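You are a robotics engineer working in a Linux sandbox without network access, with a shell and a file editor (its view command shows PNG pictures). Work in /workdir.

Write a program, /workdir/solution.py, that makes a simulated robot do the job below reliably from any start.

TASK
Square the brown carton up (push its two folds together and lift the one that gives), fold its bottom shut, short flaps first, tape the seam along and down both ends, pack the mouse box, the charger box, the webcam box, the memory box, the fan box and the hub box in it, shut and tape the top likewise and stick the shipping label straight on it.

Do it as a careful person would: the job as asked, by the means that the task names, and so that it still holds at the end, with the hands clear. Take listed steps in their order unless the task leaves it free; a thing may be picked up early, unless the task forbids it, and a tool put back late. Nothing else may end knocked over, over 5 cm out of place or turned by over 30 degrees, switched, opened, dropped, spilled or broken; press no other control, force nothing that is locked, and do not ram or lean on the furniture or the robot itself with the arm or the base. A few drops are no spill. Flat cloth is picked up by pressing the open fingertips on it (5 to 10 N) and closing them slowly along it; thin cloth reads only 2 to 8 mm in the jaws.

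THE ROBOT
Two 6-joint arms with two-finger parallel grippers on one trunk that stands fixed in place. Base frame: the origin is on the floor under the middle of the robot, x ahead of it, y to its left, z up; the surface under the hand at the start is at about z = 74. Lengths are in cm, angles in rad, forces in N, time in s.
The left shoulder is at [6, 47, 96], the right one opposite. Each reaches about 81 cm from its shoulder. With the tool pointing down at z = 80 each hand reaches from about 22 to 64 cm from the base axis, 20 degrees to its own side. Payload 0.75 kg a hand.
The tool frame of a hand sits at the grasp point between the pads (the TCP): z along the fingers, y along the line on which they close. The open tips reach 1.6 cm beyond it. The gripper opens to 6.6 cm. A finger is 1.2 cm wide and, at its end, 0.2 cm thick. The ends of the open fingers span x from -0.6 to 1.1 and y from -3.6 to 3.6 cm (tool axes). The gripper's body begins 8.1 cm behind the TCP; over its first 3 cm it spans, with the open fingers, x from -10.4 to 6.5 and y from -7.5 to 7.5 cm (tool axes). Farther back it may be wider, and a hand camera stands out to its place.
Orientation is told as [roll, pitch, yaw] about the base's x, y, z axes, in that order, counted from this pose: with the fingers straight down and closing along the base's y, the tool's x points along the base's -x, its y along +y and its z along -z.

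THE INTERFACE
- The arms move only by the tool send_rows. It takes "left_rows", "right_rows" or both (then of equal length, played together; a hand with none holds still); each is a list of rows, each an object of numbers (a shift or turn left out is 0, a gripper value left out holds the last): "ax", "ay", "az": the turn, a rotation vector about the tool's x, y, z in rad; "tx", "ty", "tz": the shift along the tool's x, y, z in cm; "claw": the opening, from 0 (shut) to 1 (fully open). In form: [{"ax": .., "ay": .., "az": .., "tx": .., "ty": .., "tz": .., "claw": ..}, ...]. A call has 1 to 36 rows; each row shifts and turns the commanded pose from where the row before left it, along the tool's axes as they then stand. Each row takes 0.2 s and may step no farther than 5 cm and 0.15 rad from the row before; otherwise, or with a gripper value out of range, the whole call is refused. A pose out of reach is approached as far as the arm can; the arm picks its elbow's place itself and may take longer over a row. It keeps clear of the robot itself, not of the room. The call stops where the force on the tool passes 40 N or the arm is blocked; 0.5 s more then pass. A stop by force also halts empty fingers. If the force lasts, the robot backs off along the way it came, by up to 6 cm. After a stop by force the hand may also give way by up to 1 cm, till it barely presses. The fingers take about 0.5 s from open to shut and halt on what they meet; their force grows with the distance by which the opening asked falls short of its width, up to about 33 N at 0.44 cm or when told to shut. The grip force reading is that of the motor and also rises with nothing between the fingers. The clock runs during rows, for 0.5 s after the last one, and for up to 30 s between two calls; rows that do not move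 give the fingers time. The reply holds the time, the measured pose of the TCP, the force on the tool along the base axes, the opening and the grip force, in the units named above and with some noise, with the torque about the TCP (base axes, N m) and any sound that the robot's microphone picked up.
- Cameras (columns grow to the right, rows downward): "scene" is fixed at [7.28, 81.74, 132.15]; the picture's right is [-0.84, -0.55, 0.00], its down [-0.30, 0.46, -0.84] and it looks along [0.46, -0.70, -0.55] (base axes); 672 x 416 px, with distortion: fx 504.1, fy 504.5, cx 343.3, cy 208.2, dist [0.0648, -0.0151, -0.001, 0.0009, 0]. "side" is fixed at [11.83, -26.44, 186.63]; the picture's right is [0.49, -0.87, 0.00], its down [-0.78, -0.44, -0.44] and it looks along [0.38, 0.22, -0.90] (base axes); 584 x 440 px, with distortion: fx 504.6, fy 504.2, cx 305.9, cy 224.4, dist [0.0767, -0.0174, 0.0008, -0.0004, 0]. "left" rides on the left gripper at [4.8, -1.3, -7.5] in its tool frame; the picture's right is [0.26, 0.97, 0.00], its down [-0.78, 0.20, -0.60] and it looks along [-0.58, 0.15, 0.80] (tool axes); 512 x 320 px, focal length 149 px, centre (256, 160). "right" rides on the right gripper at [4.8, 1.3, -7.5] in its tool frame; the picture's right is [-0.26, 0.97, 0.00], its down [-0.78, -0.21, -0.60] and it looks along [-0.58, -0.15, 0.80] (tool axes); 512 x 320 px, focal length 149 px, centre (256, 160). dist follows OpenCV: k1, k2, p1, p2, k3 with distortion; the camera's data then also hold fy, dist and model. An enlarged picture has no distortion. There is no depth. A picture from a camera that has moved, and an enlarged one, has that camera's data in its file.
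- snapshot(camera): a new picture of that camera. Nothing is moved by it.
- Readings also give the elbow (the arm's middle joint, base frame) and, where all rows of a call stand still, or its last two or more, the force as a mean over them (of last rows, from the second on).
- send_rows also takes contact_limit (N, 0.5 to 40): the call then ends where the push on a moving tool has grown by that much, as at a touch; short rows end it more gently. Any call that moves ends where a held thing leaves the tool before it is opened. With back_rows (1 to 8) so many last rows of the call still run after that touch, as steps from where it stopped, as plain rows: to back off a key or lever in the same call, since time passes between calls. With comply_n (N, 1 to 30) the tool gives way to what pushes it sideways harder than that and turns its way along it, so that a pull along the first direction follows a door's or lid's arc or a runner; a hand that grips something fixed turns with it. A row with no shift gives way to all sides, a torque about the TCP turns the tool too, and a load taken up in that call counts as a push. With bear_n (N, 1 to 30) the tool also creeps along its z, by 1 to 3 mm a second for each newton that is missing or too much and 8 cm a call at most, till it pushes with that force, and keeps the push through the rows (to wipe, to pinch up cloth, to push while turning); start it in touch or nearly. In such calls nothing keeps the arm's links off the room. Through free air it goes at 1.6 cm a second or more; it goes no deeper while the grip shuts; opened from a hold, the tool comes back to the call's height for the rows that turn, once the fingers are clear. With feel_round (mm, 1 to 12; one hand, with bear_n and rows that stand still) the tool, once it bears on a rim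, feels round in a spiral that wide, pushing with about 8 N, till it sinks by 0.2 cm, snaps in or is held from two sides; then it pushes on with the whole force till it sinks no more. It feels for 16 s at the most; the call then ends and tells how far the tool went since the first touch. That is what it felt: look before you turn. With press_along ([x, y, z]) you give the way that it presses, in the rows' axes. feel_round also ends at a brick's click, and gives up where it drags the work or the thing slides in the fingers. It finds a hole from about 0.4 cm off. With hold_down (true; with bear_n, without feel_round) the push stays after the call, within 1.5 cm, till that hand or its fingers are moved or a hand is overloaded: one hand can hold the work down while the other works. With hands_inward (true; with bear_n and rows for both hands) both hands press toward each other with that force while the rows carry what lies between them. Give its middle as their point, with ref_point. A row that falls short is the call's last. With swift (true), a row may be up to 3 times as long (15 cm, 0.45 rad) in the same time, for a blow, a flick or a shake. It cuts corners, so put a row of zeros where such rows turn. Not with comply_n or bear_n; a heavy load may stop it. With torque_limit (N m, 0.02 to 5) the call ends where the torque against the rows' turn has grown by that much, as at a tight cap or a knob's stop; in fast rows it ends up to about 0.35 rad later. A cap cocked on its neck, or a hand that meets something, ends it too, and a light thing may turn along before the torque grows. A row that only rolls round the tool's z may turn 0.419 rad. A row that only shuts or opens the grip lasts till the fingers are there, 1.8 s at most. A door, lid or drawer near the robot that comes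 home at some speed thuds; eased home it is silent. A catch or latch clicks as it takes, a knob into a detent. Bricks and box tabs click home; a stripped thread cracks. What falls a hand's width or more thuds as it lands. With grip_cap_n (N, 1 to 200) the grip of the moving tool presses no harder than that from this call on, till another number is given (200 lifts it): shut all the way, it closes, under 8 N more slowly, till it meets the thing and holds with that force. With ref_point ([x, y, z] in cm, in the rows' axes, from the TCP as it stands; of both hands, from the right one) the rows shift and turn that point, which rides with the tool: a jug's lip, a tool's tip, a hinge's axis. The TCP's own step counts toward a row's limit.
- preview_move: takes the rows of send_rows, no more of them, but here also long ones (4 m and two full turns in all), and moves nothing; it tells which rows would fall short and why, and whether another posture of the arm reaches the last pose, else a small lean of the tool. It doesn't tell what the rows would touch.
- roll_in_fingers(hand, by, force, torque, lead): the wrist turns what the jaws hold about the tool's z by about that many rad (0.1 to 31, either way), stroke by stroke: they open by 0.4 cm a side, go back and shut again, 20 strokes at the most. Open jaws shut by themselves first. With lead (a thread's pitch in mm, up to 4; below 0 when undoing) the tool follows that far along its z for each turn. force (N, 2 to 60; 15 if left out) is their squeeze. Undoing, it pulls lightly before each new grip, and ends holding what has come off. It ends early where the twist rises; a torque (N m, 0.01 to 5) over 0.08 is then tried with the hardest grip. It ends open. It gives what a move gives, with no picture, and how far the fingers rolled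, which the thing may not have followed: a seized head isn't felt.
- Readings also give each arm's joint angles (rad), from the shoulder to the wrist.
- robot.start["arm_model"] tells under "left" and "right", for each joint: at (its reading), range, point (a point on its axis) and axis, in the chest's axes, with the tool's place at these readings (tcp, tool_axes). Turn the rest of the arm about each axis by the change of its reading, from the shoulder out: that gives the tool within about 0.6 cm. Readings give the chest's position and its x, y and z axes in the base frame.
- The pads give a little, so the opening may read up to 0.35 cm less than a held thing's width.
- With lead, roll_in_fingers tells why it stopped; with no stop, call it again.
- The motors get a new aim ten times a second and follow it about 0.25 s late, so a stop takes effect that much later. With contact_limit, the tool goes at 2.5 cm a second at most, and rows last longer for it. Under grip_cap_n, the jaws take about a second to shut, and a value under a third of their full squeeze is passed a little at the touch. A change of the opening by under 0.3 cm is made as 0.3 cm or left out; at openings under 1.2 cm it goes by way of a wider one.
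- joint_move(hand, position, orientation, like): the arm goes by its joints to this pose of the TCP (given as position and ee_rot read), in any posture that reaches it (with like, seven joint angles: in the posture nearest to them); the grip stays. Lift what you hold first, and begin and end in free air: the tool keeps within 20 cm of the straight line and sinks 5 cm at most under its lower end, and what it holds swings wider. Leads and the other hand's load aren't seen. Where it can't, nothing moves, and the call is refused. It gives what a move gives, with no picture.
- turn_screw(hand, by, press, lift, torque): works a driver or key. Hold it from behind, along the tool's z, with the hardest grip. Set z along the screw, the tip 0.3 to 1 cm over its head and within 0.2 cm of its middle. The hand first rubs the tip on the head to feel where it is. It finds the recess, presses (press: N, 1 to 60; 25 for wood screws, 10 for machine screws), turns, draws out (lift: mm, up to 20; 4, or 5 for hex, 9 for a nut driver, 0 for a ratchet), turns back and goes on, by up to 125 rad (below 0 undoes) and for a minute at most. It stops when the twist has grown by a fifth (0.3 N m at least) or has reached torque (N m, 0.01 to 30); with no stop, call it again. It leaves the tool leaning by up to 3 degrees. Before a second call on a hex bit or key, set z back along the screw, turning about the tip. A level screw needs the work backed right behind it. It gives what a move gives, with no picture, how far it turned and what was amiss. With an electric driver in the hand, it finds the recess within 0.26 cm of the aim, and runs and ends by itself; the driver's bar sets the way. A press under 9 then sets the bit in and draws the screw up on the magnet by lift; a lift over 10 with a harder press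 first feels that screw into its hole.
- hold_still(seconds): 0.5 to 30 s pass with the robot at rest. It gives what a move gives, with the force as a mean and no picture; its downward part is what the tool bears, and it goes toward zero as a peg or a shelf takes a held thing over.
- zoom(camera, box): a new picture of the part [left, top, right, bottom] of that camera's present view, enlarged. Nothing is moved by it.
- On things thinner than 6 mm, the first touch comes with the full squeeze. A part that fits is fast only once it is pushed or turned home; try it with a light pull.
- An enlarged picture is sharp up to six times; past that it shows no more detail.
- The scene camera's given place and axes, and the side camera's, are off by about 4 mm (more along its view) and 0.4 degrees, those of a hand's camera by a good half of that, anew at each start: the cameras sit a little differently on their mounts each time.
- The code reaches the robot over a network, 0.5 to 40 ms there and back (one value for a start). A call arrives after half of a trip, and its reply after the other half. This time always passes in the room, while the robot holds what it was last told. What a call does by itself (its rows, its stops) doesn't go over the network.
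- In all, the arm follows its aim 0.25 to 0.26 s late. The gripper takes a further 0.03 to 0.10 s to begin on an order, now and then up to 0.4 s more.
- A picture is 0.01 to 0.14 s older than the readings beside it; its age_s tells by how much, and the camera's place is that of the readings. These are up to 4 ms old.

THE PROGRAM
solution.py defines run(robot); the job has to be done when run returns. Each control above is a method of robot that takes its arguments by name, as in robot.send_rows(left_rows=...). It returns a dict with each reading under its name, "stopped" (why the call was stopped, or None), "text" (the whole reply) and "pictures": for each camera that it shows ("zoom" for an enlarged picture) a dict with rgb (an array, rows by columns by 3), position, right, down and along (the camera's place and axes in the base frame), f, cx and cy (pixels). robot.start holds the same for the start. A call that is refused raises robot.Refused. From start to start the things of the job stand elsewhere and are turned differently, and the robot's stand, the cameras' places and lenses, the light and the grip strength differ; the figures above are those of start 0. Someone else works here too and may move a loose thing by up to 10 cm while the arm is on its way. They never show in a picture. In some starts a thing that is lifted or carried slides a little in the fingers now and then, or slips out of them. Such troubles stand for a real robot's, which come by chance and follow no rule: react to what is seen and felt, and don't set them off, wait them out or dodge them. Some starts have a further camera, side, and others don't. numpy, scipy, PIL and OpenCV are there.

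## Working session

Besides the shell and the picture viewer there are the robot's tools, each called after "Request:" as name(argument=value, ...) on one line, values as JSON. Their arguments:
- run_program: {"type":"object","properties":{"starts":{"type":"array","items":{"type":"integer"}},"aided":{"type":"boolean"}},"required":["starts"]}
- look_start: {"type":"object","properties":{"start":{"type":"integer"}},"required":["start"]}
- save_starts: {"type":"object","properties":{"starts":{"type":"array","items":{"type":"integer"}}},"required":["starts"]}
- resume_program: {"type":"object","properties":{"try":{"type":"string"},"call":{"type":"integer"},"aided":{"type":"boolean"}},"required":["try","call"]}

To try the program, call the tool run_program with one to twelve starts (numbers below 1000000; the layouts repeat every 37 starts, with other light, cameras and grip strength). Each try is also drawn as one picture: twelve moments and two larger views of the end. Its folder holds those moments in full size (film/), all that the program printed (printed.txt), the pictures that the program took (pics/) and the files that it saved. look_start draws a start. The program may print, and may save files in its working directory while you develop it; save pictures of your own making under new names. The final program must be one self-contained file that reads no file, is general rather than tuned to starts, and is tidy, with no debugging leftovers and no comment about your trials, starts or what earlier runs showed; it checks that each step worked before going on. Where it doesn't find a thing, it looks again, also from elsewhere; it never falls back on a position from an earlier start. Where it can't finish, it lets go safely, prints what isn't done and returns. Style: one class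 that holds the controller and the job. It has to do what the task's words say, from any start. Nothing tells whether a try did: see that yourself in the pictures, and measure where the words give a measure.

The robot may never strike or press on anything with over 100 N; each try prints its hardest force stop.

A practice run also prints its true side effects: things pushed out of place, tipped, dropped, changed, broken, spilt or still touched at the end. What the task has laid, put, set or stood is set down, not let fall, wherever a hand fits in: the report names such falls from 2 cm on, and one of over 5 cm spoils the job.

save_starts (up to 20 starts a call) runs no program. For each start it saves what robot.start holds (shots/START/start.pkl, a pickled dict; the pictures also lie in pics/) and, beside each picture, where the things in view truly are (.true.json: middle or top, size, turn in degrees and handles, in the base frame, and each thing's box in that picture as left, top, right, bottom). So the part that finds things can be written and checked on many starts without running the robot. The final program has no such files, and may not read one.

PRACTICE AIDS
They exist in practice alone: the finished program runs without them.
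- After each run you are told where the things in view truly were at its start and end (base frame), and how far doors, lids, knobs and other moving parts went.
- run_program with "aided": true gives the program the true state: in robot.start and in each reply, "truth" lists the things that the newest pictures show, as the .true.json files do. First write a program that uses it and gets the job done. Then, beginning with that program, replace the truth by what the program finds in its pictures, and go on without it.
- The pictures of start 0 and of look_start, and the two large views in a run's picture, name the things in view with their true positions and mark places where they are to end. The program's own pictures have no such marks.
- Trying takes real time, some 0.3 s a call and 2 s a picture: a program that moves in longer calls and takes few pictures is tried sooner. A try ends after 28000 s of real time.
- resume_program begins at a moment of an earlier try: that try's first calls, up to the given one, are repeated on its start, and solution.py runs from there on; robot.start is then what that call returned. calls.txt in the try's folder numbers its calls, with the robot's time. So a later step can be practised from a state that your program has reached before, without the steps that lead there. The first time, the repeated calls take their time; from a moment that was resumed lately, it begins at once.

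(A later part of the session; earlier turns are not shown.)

View /workdir/v/m.png

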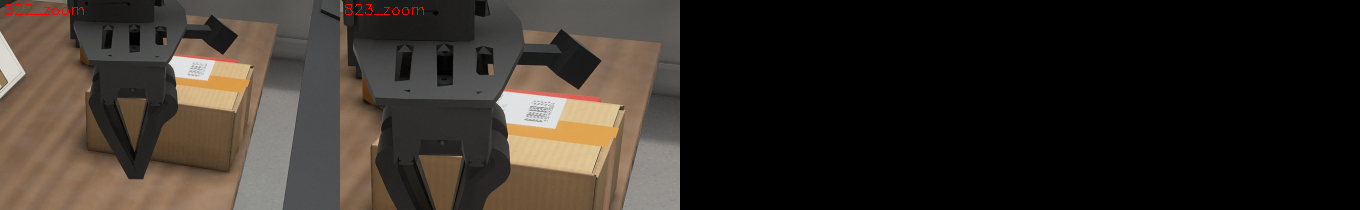

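```bash
cd /workdir && cat p/b_things.py; sed -n 120,180p p/c_see.py; sed -n 229,262p p/c_see.py
```

```text
# ---------------------------------------------------------------- the things
# A thing has a kind, a pose and, if it is the carton, the angles of its shear and of its upper
# flaps (far, near, left, right: 0 is upright, a quarter turn is shut).

BOXES = {'hub': vec(7.4, 3.6, 2.4), 'fan': vec(5.5, 5.5, 2.4), 'memory': vec(8, 4.2, 2),
         'webcam': vec(7, 5, 4.6), 'mouse': vec(9.6, 5.6, 3.8), 'charger': vec(9, 4.8, 3.4)}
HALF_LENGTH, HALF_WIDTH, CARD, FLAP = 11., 8., .3, 8.1
SHORT_HINGE, LONG_HINGE, LID = 4.7, 5.1, 5.35
SQUARE = np.pi / 2
LABEL = vec(11.4, 7.6, .02)
ROLL, ROLLER = vec(3.6, .85, 0), vec(14.15, -5.05, 0)
REST_HEIGHT = {'lying': 0., 'tube': 13.1, 'crate': 5.2, 'gun': 2.9, 'feeder': 7.5}


def thing(kind, place, yaw=0., angles=(), axes=None):
    return SimpleNamespace(kind=kind, pose=(vec(*place), turn(UP * yaw) if axes is None else axes), angles=vec(*angles))


def carton_solids(angles, lower):
    """Walls and flaps round the carton's middle: x along the long walls, z along the tube."""
    across = mix(ACROSS, AHEAD, angles[0])
    walls = ((HALF_LENGTH * AHEAD, across, HALF_WIDTH, SHORT_HINGE),
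             (-HALF_LENGTH * AHEAD, -across, HALF_WIDTH, SHORT_HINGE),
             (HALF_WIDTH * across, -AHEAD, HALF_LENGTH, LONG_HINGE),
             (-HALF_WIDTH * across, AHEAD, HALF_LENGTH, LONG_HINGE))
    solids = []
    for (middle, along, half, hinge), upper in zip(walls, angles[1:]):
        out = np.cross(along, UP)
        solids.append(block((0, -half, -hinge), (CARD, half, hinge), (middle, axes_from(UP, out))))
        for up, angle in ((UP, upper), (-UP, lower)):
            pose = middle + CARD / 2 * out + hinge * up, axes_from(mix(up, -out, angle), mix(out, up, angle))
            solids.append(block((-CARD / 2, .2 - half, 0), (CARD / 2, half - .2, FLAP), pose))
    return np.array(solids)


def lying_middle(shear):
    """The pose of the tube in the axes of the wall that it lies on."""
    return HALF_WIDTH * mix(UP, AHEAD, shear) + (CARD + .05) * UP, turn(AHEAD * SQUARE)


def drum(middle, radius, half):
    return [block((-.96 * radius, -.27 * radius, -half), (.96 * radius, .27 * radius, half), (middle, turn(UP * angle)))
            for angle in np.arange(6) * np.pi / 6]


def shape(kind, angles):
    """A thing's solids and edges in its own axes, and those of the solids that have its colour."""
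    if kind == 'gun':
        handle = np.array([block((-15.3, -2.65, -1.55), (-2.6, -.75, 1.55))])
        painted = np.vstack([handle, drum(ROLL, 5.4, 2.4)])
        rings = (ROLL + 2.4 * UP, 5.4), (ROLL - 2.4 * UP, 5.4), (ROLL + 2.45 * UP, 3.8), (ROLLER + 2.7 * UP, 1.1, 8)
        edges = np.vstack([box_edges(handle)] + [ring_edges(*ring) for ring in rings])
        return np.vstack([painted, drum(ROLLER, 1.2, 2.7)[::2]]), edges, painted
    if kind == 'feeder':
        solids = np.array([block(-LABEL / 2, LABEL / 2), block((-2.4, -5.95, -7.5), (8.4, 5.95, -.2))])
        return solids, box_edges(solids), solids[:1]
    if kind == 'label':
        solids = np.array([block(-LABEL / 2, LABEL / 2)])
    elif kind in BOXES:
        solids = np.array([block(-BOXES[kind] / 2, BOXES[kind] / 2)])
    else:
        solids = carton_solids(angles, SQUARE if kind == 'crate' else 0)
    if kind == 'lying':
        solids = placed(solids, lying_middle(angles[0]))
    return solids, box_edges(solids, 2.5 if len(solids) == 1 else 4), solids


def solids_of(item):
    return placed(shape(item.kind, item.angles)[0], item.pose)


def falls(item):
    """The ways in which a thing may have come to lie: level at several heights, a box also on edge or aslant."""
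    kind, place = item.kind, item.pose[0]
    rest = TABLE + (BOXES[kind][2] / 2 if kind in BOXES else REST_HEIGHT[kind])
    ways = [thing(kind, at_height(place, rest + rise), heading(item.pose[1][:, 0])) for rise in (0, .9, 3.2, 4.5)]
    for angle, axis in itertools.product((SQUARE, .5, -.5), (AHEAD, ACROSS) if kind in BOXES else ()):
        axes = turn(angle * axis)
        ways.append(thing(kind, at_height(place, TABLE + BOXES[kind] @ np.abs(axes[2]) / 2), axes=axes))
    return ways


def shearings(item):
    """The thing as it is known; a lying carton also as it may be, opened more or less far."""
    shears = np.radians((88, 66, 44, 22, 0)) if item.kind == 'lying' else ()
    return [item] + [thing(item.kind, item.pose[0], 0, (shear, 0, 0, 0, 0), item.pose[1]) for shear in shears]


def upset(item):
    """Whether it is a box that does not lie flat."""
    return item.kind in BOXES and abs(item.pose[1][2, 2]) < .985


def nudged(item, by):
    """The thing shifted and turned along its own axes, with its angles changed."""
    place, axes = compose(item.pose, (by[:3], turn(by[3:6])))
    return thing(item.kind, place, angles=item.angles + by[6:], axes=axes)




def search(item, views, images, radius, turns):
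    """The thing, shifted and turned on the level to where its outline best fits its colour."""
    _, edges, painted = shape(item.kind, item.angles)
    edges = edges[::max(1, len(edges) // 120)]
    shifts = grid(0 * UP, radius, radius, max(.5, radius / 8)).reshape(-1, 3)
    score, seen = np.zeros((2, len(turns), len(shifts)))
    for view, image in zip(views, images):
        for i, angle in enumerate(turns):
            pose = item.pose[0], turn(UP * angle) @ item.pose[1]
            ends = edges @ pose[1].T + pose[0]
            aside = max(.55, radius / 8) * unit(np.cross(ends[:, 1] - ends[:, 0], ends[:, 0] - view.pose[0]))
            points = np.vstack([ends.mean(1) + aside, ends.mean(1) - aside])
            inside = crossed(view.pose[0], points, placed(painted, pose), 9)
            rim = np.tile(inside[:len(ends)] != inside[len(ends):], 2)
            if rim.any():
                values = sample(image, project(view, points[rim] + shifts[:, None]))
                score[i] += values[..., 0] @ (2. * inside[rim] - 1) / rim.sum()
                seen[i] += values[..., 1].mean(1)
    score /= seen + .3
    i, j = np.unravel_index(score.argmax(), score.shape)
    return thing(item.kind, item.pose[0] + shifts[j], 0, item.angles, turn(UP * turns[i]) @ item.pose[1]), score[i, j]


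def world_edges(item):
    return shape(item.kind, item.angles)[1] @ item.pose[1].T + item.pose[0]


def edge_marks(view, ends, solids, reach):
    """Across each edge that is in sight: where, in cm from it, the picture has edges, and how clear they are."""
    eye = view.pose[0]
    probes = np.linspace(ends[:, 0], ends[:, 1], 7, axis=1)[:, 1:-1]
    pixels = project(view, probes)
    scale = view.focal / np.maximum((ends.mean(1) - eye) @ view.pose[1][:, 2], 1)
    along = (pixels[:, -1] - pixels[:, 0])
    index = np.flatnonzero(within(view, pixels).all(1) & (norm(along) > np.maximum(2.5, .3 * scale)))
    points = probes[index, ::2].reshape(-1, 3)
    covered = crossed(eye, points, grown(solids, -np.minimum(.04, solids[:, 1] / 2)), 1 - .1 / norm(points - eye))
    index = index[~(covered | crossed(eye, points, view.hidden)).reshape(-1, 3).any(1)]
    if not len(index):
        return None
    normal, scale = unit(along[index]) @ [[0, 1], [-1, 0]], scale[index]
    step = np.maximum(reach / 14, .6 / scale)
    offsets = np.arange(-16, 17) * step[:, None]
    grid = pixels[index, :, None] + (normal * scale[:, None])[:, None, None] * offsets[:, None, :, None]
    profile = sample(view.shades, grid.clip(0, view.size - 1)).mean(1)
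    contrast = norm(profile[:, 2:] - profile[:, :-2])
    before, peak, after = contrast[:, :-2], contrast[:, 1:-1], contrast[:, 2:]
    fine = .5 * (after - before) / np.maximum(2 * peak - before - after, 1e-6)
    clear = ((peak > before) & (peak >= after)) * peak ** 2 / (peak ** 2 + .07 ** 2)
    return SimpleNamespace(view=view, index=index, pixels=project(view, ends[index].mean(1)),
                           normal=normal / scale[:, None],
                           offsets=offsets[:, 2:-2] + fine.clip(-.5, .5) * step[:, None], clear=clear,
                           noise=np.hypot(.07, .5 / scale))


def edge_shifts(marks, ends):
    return np.concatenate([((project(m.view, ends[m.index].mean(1)) - m.pixels) * m.normal).sum(1) for m in marks])


        match = other
    return match


def best_match(item, views, others, freedom, half=None):
    """The thing as the pictures show it, near its own place or, with a half size, in a field round that."""
    images = [evidence(view, item, others) for view in views]
    radius, little = 2.5 if item.kind in BOXES else 4, np.radians(np.arange(-16, 17, 4))

    def rated(match):
        match.colour = search(match, views, images, 0, [0])[1]
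        match.rating = match.quality + match.colour / 2
        return match.rating + .06 * (half is None and norm(match.pose[0] - item.pose[0]) < .7)

    def guesses():
        if half is None:
            yield from (item, search(item, views, images, radius, little)[0])
        for place in () if half is None else spots(item, views, images, *half):
            near = [i for i, view in enumerate(views) if within(view, project(view, place))] or [0]
            some = [views[i] for i in near], [images[i] for i in near]
            guess = thing(item.kind, place, 0, item.angles, item.pose[1])
            guess = search(guess, *some, 2 * radius, ALL_ROUND if item.kind == 'gun' else HALF_ROUND)[0]
            yield search(guess, *some, radius, little)[0]

    matches = []
    for count, guess in enumerate(guesses(), 1):
        matches = sorted(matches + [fit(guess, views, others, freedom)], key=rated)[-1:]
        if count >= 3 and matches[0].rating > 1.1:
            break
    return max(matches + [polished(match, views, others, freedom) for match in matches], key=rated, default=None)


# ---------------------------------------------------------------- calibration
```

```bash
cd /workdir && cat tail.py; sed -n 1,120p p/c_see.py
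```

```text
# ======================= DEV TAIL
import pickle, sys, time, traceback, re, os
np.set_printoptions(precision=2, suppress=True, linewidth=190)
LOG = open('log.txt', 'w', buffering=1)
JL = open('joints.txt', 'w', buffering=1)
def log(*a): print(*a, file=LOG)
def caller():
    f = sys._getframe(2); out = []
    while f and len(out) < 3:
        n = f.f_code.co_name
        if n not in ('move', 'play', 'find', 'spot', 'move_gun', 'wrapped', 'run', 'work', '<lambda>', 'call', 'attempt'): out.append('%s:%d' % (n, f.f_lineno))
        if n == 'wrapped': break
        f = f.f_back
    return ' '.join(out)
class Proxy:
    def __init__(s, r): s.r = r; s.n = 0; s.start = r.start; s.Refused = r.Refused; s.T = {}; s.t = 0; s.fresh = {}
    def __getattr__(s, k):
        def call(**kw):
            try: out = getattr(s.r, k)(**kw)
            except s.Refused as e: log('  REFUSED', k, str(e)[:200]); raise
            s.n += 1; s.t = out.get('t', s.t)
            for t in out.get('truth') or []: s.T[t['name']] = t; s.fresh[t['name']] = s.n
            for l in out['text'].split('\n'):
                if 'heard' in l or 'out of reach' in l: log('   ', s.n, l[:160])
            if out.get('stopped'): log('  STOPPED', s.n, out['stopped'])
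            return out
        return call
def truth_of(P, name, item):
    T = P.robot.T; ok = lambda n: n in T and P.robot.fresh[n] > P.robot.n - 6
    def d(c, yaw, per):
        return 'err %s %.1f' % (item.pose[0] - c, np.degrees(wrap(heading(item.pose[1][:, 0]) - np.radians(yaw), per)))
    if name in BOXES and ok(name + ' box'):
        t = T[name + ' box']; return d(t['centre'], t['yaw'], SQUARE) + ' tilt %s' % t.get('tilt')
    if name == 'gun' and ok('red tape gun'): t = T['red tape gun']; return d(t['centre'], t['yaw'], 2 * np.pi) + ' tilt %s' % t.get('tilt')
    if name in ('feeder', 'label') and ok('shipping label'): t = T['shipping label']; return d(t['centre'], t['yaw'], SQUARE)
    if name == 'carton':
        s = ''
        if ok('brown carton'):
            t = T['brown carton']; s = 'T %s %s' % (t['centre'], t['yaw'])
            if item.kind == 'lying': s = d(t['centre'], t['yaw'], SQUARE)
            else:
                c = [compose(item.pose, (k * HALF_WIDTH * mix(ACROSS, AHEAD, item.angles[0]) + k * .15 * ACROSS, np.eye(3)))[0] for k in (1, -1)]
                c = min(c, key=lambda c: norm(c - t['centre'])); s = 'err %s %.1f' % (c - t['centre'], np.degrees(wrap(heading(item.pose[1][:, 0]) - np.radians(t['yaw']), SQUARE)))
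        return s + ' ' + ' '.join('%s%s=%.0f' % (n.split()[2][0] + n.split()[2][1], n.split()[3][0], t['now']) for n, t in sorted(T.items()) if 'now' in t and 'carton' in n and ok(n))
    return ''
def overlay(views, items, name):
    ims = []
    for v in views[:8]:
        im = v.rgb[..., ::-1].copy()
        for it in items:
            e = world_edges(it); m = edge_marks(v, e, solids_of(it), .5)
            for a, b in project(v, e[m.index]) if m else (): cv2.line(im, tuple((a * 16).astype(int).tolist()), tuple(((a + .6 * (b - a)) * 16).astype(int).tolist()), (255, 0, 255), 1, cv2.LINE_AA, 4)
        ims.append(cv2.resize(im, (int(330 * im.shape[1] / im.shape[0]), 330), interpolation=cv2.INTER_AREA))
    if ims: cv2.imwrite(name + '.jpg', np.hstack(ims))
def show(item): return '%s %s yaw %.1f%s' % (item.kind, item.pose[0], np.degrees(heading(item.pose[1][:, 0])), ' %s' % np.degrees(item.angles).round() if len(item.angles) else '')
def keep(views):
    return [SimpleNamespace(**{**vars(v), 'shades': None, 'rgb': cv2.imencode('.jpg', v.rgb, [1, 97])[1]}) for v in views]
def bare(it): return thing(it.kind, it.pose[0], 0, it.angles, it.pose[1])
def dump(s, f): pickle.dump(({**{k: v for k, v in vars(s).items() if k not in ('robot', 'last') and not callable(v)}, 'things': {n: bare(t) for n, t in s.things.items()}}, s.robot.n), open(f, 'wb'))
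class Dev(Packer):
    def spot(s, name, item, views, *a, **k):
        global best_match
        real, got = best_match, []
        def spy(*a, **k): got.append(real(*a, **k)); return got[-1]
        best_match = spy
        try: m = super().spot(name, item, views, *a, **k)
        finally: best_match = real
        g = m or got[-1]; tag = 'f%04d_%s' % (s.robot.n, name)
        if g:
            log('  ', s.robot.n, 'spot' if m else 'MISS', name, show(g), 'q%.2f c%.2f' % (g.quality, getattr(g, 'colour', 0)), 'moved %.1f' % norm(g.pose[0] - item.pose[0]), '|', truth_of(s, name, g), '|', caller())
            if len(views) < 9: overlay(views, [g], tag)
        else: log('  ', s.robot.n, 'NOTHING', name)
        if (len(views) < 9 or not m) and OPT.get('keep'): pickle.dump((name, bare(item), keep(views), a, s.solids(name), s.robot.T), open(tag + '.pkl', 'wb'))
        return m
    def look(s, *a, **k):
        s.last = super().look(*a, **k); return s.last
    def gauge(s, hand, *a, **k):
        name = s.arm[hand].held; before = s.arm[hand].grasp; it = s.things[name]; old = thing(it.kind, it.pose[0], 0, it.angles, it.pose[1])
        out = super().gauge(hand, *a, **k); g = s.arm[hand].grasp; tag = 'f%04d_held' % s.robot.n
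        log('  ', s.robot.n, 'gauge', name, 'slid', before[1].T @ (g[0] - before[0]), np.degrees(turn_of(before[1].T @ g[1])).round(1), 'w %.2f' % s.width(hand), '|', truth_of(s, name, s.things[name]), '|', caller())
        overlay(s.last, [s.things[name]], tag)
        if OPT.get('keep'): pickle.dump((name, old, keep(s.last), a, s.solids(name), s.robot.T), open(tag + '.pkl', 'wb'))
        return out
    def check_tape(s):
        views = []; look = s.look
        s.look = lambda *a, **k: (views.append(look(*a, **k)), views[-1])[1]
        def tracer(frame, ev, arg):
            if frame.f_code.co_name != 'check_tape': return None
            if ev == 'return' and 'excess' in frame.f_locals: log('   tape', frame.f_locals['excess'])
            return tracer
        sys.settrace(tracer)
        try: super().check_tape()
        finally:
            sys.settrace(None); del s.look
            if len(views) > 1: overlay(sum(views, []), [], 'f%04d_tape' % s.robot.n)
    def play(s, paths, *a, **k):
        try: return super().play(paths, *a, **k)
        finally:
            for h in paths: a = s.arm[h]; JL.write(' '.join([str(s.robot.n), h, sys._getframe(1).f_code.co_name, str(a.load)] + ['%.5f' % x for x in np.r_[a.wish, s.joints(h), a.way, a.bias]]) + '\n')
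            if OPT.get('v', 1): log('    .', s.robot.n, 't%.0f' % s.robot.t, ' '.join('%s %s lag%s F%s w%.2f%s' % (h[0], s.at(h)[0].round(1), s.lag(h).round(1), np.round(s.reading[h + '_force']), s.width(h), ' T%.2f h%.1f' % (s.reading[h + '_torque'][1], s.roller_height()) if s.arm[h].held == 'gun' else '') for h in paths), caller())
            if OPT.get('film') and s.robot.n >= OPT['film'] and sys._getframe(1).f_code.co_name != 'settle':
                n = s.robot.n; overlay(Packer.look(s, np.mean([s.at(h)[0] for h in paths], 0), OPT.get('rad', 12)), [], 'f%04d_film' % n); s.robot.n = n
            if s.robot.n >= OPT.get('stop', 1e9): raise SystemExit
    def recover(s):
        if OPT.get('tries') == 0: raise SystemExit
        s.last = None
        log('RECOVER', s.robot.n)
        try: return super().recover()
        except Exception as e:
            dump(s, 'e%d.pkl' % s.robot.n); log('ERROR rec', s.robot.n, repr(e), ['%s:%d' % (x.name, x.lineno) for x in traceback.extract_tb(e.__traceback__)[1:] if x.name not in ('play', 'spot')]); raise
    def steps(s):
        def wrap_step(i, title, step):
            def wrapped():
                s.last = None
                if i not in s.saved: dump(s, 's%d.pkl' % i)
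                s.saved.append(i)
                log('STEP', i, title, 'wood_end %s y0 %.0f' % (s.wood_end, s.flat_place[0][1]) if i == 1 else '', 'call', s.robot.n, 't %.0f' % s.robot.t, 'real %.0f' % (time.time() - T0))
                try: return step()
                except Exception as e:
                    dump(s, 'e%d.pkl' % s.robot.n); log('ERROR', i, s.robot.n, repr(e), ['%s:%d' % (x.name, x.lineno) for x in traceback.extract_tb(e.__traceback__)[1:] if x.name not in ('play', 'spot')]); raise
            return title, wrapped
        return [wrap_step(i, *st) for i, st in enumerate(super().steps())][OPT.get('from', 0):OPT.get('to', 99)]
T0 = time.time()
def run(robot):
    P = Proxy(robot)
    if 'state' in OPT:
        p = Dev.__new__(Dev); d, P.n = pickle.load(open(OPT['state'], 'rb')); p.gun_home = p.carton_home = None; p.label_swing = d.get('swing'); vars(p).update(d); p.robot = P; p.resumed = True
    else:
        if OPT.get('noside'): P.start = {**P.start, 'pictures': {k: v for k, v in P.start['pictures'].items() if k != 'side'}}
        p = Dev(P)
    p.saved = []
    try:
        if 'pre' in OPT: exec(open('/workdir/x/%s.py' % OPT['pre']).read(), {**globals(), 's': p})
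        p.work()
    except SystemExit: log('stopped as asked')
    except Exception as e: log('ABORT', traceback.format_exc()[-900:] if not isinstance(e, RuntimeError) else e)
    log('END call', P.n, 't %.0f' % P.t, 'real %.0f' % (time.time() - T0))
# ---------------------------------------------------------------- seeing

def view_of(camera, picture, joints, hidden):
    """A picture without distortion, with the solids that may hide things in it."""
    u, _, vt = np.linalg.svd(np.column_stack([picture['right'], picture['down'], picture['along']]))
    return SimpleNamespace(camera=camera, joints=joints, rgb=picture['rgb'], told=(vec(*picture['position']), u @ vt),
                           focal=picture['f'], middle=vec(picture['cx'], picture['cy']), hidden=hidden, pose=None,
                           size=vec(*picture['rgb'].shape[1::-1]), shades=np.log(picture['rgb'].astype('f4') + 30))


def camera_pose(view, error):
    """Where the camera truly stood, given the error of its arm or of its mount."""
    if view.joints is None:
        return view.told[0] + error[:3], turn(error[3:]) @ view.told[1]
    place, axes = compose(inverse(forward(view.camera, view.joints)[0]), view.told)
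    return compose(forward(view.camera, view.joints, error)[0], (place + error[12:15], turn(error[15:]) @ axes))


def project(view, points):
    local = (points - view.pose[0]) @ view.pose[1]
    return local[..., :2] / np.maximum(local[..., 2:], 1e-3) * view.focal + view.middle


def within(view, pixels):
    return ((pixels > 1) & (pixels < view.size - 2)).all(-1)


def in_sight(view, points, solids=NOTHING):
    return within(view, project(view, points)) & ~crossed(view.pose[0], points, np.vstack([view.hidden, solids]))


def sample(image, pixels, outside=0):
    flat = pixels.reshape(-1, pixels.shape[-2], 2).clip(-999, 9999).astype('f4')
    values = cv2.remap(image, flat, None, cv2.INTER_LINEAR, borderValue=outside)
    return values.reshape(pixels.shape[:-1] + image.shape[2:])


def shadow(view, solids):
    """The pixels that the solids cover."""
    mask = np.zeros(view.rgb.shape[:2], 'u1')
    for ends in corners(solids[distances(view.pose[0][None], solids)[:, 0] > .5]):
        points = np.linspace(*ends[BOX_EDGES.T], 12).reshape(-1, 3)
        points = points[(points - view.pose[0]) @ view.pose[1][:, 2] > 1]
        if len(points) > 2:
            cv2.fillConvexPoly(mask, cv2.convexHull(project(view, points).astype('i4')), 1)
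    return mask > 0


def between(values, low, high, soft):
    return np.clip(np.minimum(values - low, high - values) / soft + .5, 0, 1)


# Ranges of hue, saturation and brightness, in a picture that is balanced so that the table looks like WOOD.
WOOD = vec(.5, .41, .325)
ANY_HUE = -99, 299
COLOURS = {'hub': [(ANY_HUE, (-1, .5), (-1, .21)), (ANY_HUE, (-1, .17), (0, .45))],
           'white': [(ANY_HUE, (-1, .19), (.42, 9))],
           'fan': [((-30, 14), (.3, 2), (.2, 9))], 'memory': [((80, 175), (.16, 2), (.1, 9))],
           'webcam': [((40, 70), (.5, 2), (.3, 9))], 'mouse': [((190, 255), (.2, 2), (.15, 9))],
           'card': [((32, 62), (.22, .62), (.2, 9)), ((32, 100), (.12, .62), (.6, 9))],
           'gun': [((-30, 14), (.35, 2), (.2, 9)), ((10, 44), (.56, 2), (.2, 9))]}
COLOUR_OF = {'charger': 'white', 'feeder': 'white', 'label': 'white', 'lying': 'card', 'tube': 'card', 'crate': 'card'}


def table_colours(view, solids):
    """The colours of the wooden table where the view shows it."""
    points = grid(vec(50, -4, TABLE), 17, 52, 1.5).reshape(-1, 3)
    return sample(view.rgb, project(view, points)[None])[0][in_sight(view, points, solids)]


def wood_in(view, solids, usual):
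    """The colour of the wood in this view; the usual one if it shows little of the table."""
    return np.median(np.vstack([table_colours(view, solids)] + [usual] * 20), 0)


def balanced(view):
    """The picture's hue, saturation and brightness."""
    smooth = cv2.GaussianBlur(view.rgb.astype('f4'), (0, 0), 1.2)
    hsv = cv2.cvtColor(smooth * (WOOD / view.wood).astype('f4'), cv2.COLOR_RGB2HSV)
    return wrap(hsv[..., 0] - 90, 360) + 90, hsv[..., 1], hsv[..., 2]


def likeness(channels, colour):
    return np.max([np.prod([between(c, *r, soft) for c, r, soft in zip(channels, ranges, (4, .1, .1))], 0)
                   for ranges in COLOURS[colour]], 0).astype('f4')


def evidence(view, item, others):
    """For each pixel: from -1 to 1, whether it has the thing's colour, and whether it is in sight."""
    channels, sight = balanced(view), ~shadow(view, view.hidden)
    eye, points = view.pose[0], lattice(solids_of(item), 4)
    like = likeness(channels, COLOUR_OF.get(item.kind, item.kind)) * sight
    if item.kind in BOXES:
        sticker = np.ones((int(2.6 * view.focal / norm(item.pose[0] - eye)) + 1,) * 2, 'u1')
        enclosed = cv2.morphologyEx(like, cv2.MORPH_CLOSE, sticker)
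        like = np.maximum(like, np.minimum(likeness(channels, 'white'), enclosed))
    in_line, in_front = (crossings(eye, points, others, reach).any(1) for reach in (9, 1 - 1 / norm(points - eye)))
    covered = shadow(view, others[in_front | ~in_line])
    return np.dstack([np.where(covered, -.5, 2 * like - 1) * sight, sight]).astype('f4')


def grid(middle, half_x, half_y, step):
    x, y = (np.arange(-(half // step), half // step + 1) * step for half in (half_x, half_y))
    return middle + np.dstack(np.meshgrid(x, y)) @ np.eye(3)[:2]


def spots(item, views, images, half_x, half_y):
    """The places round the thing's own where there is a patch of its colour and size."""
    painted = placed(shape(item.kind, item.angles)[2], item.pose)
    ends = corners(painted).reshape(-1, 3)
    middle, size = ends.mean(0), np.sqrt(np.ptp(ends[:, :2], axis=0).prod()) / 2.5
    points = grid(middle, half_x + size, half_y + size, 1.)
    samples = [sample(image, project(view, points)) for view, image in zip(views, images)]
    colour, sight = np.sum(samples, 0).transpose(2, 0, 1)
    colour = (colour - .3) / (sight + .3)
    patch = cv2.morphologyEx(colour, cv2.MORPH_TOPHAT, np.ones((int(2.2 * size) * 2 + 1,) * 2, 'u1'))
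    patch = cv2.GaussianBlur(patch, (0, 0), size * .7) * (points[..., 0] > TABLE_EDGE)
    peaks = np.flatnonzero((patch == cv2.dilate(patch, np.ones((7, 7), 'u1'))) & (patch > .2 * patch.max()))
    return item.pose[0] - middle + points.reshape(-1, 3)[peaks[np.argsort(-patch.flat[peaks])[:16]]]
```

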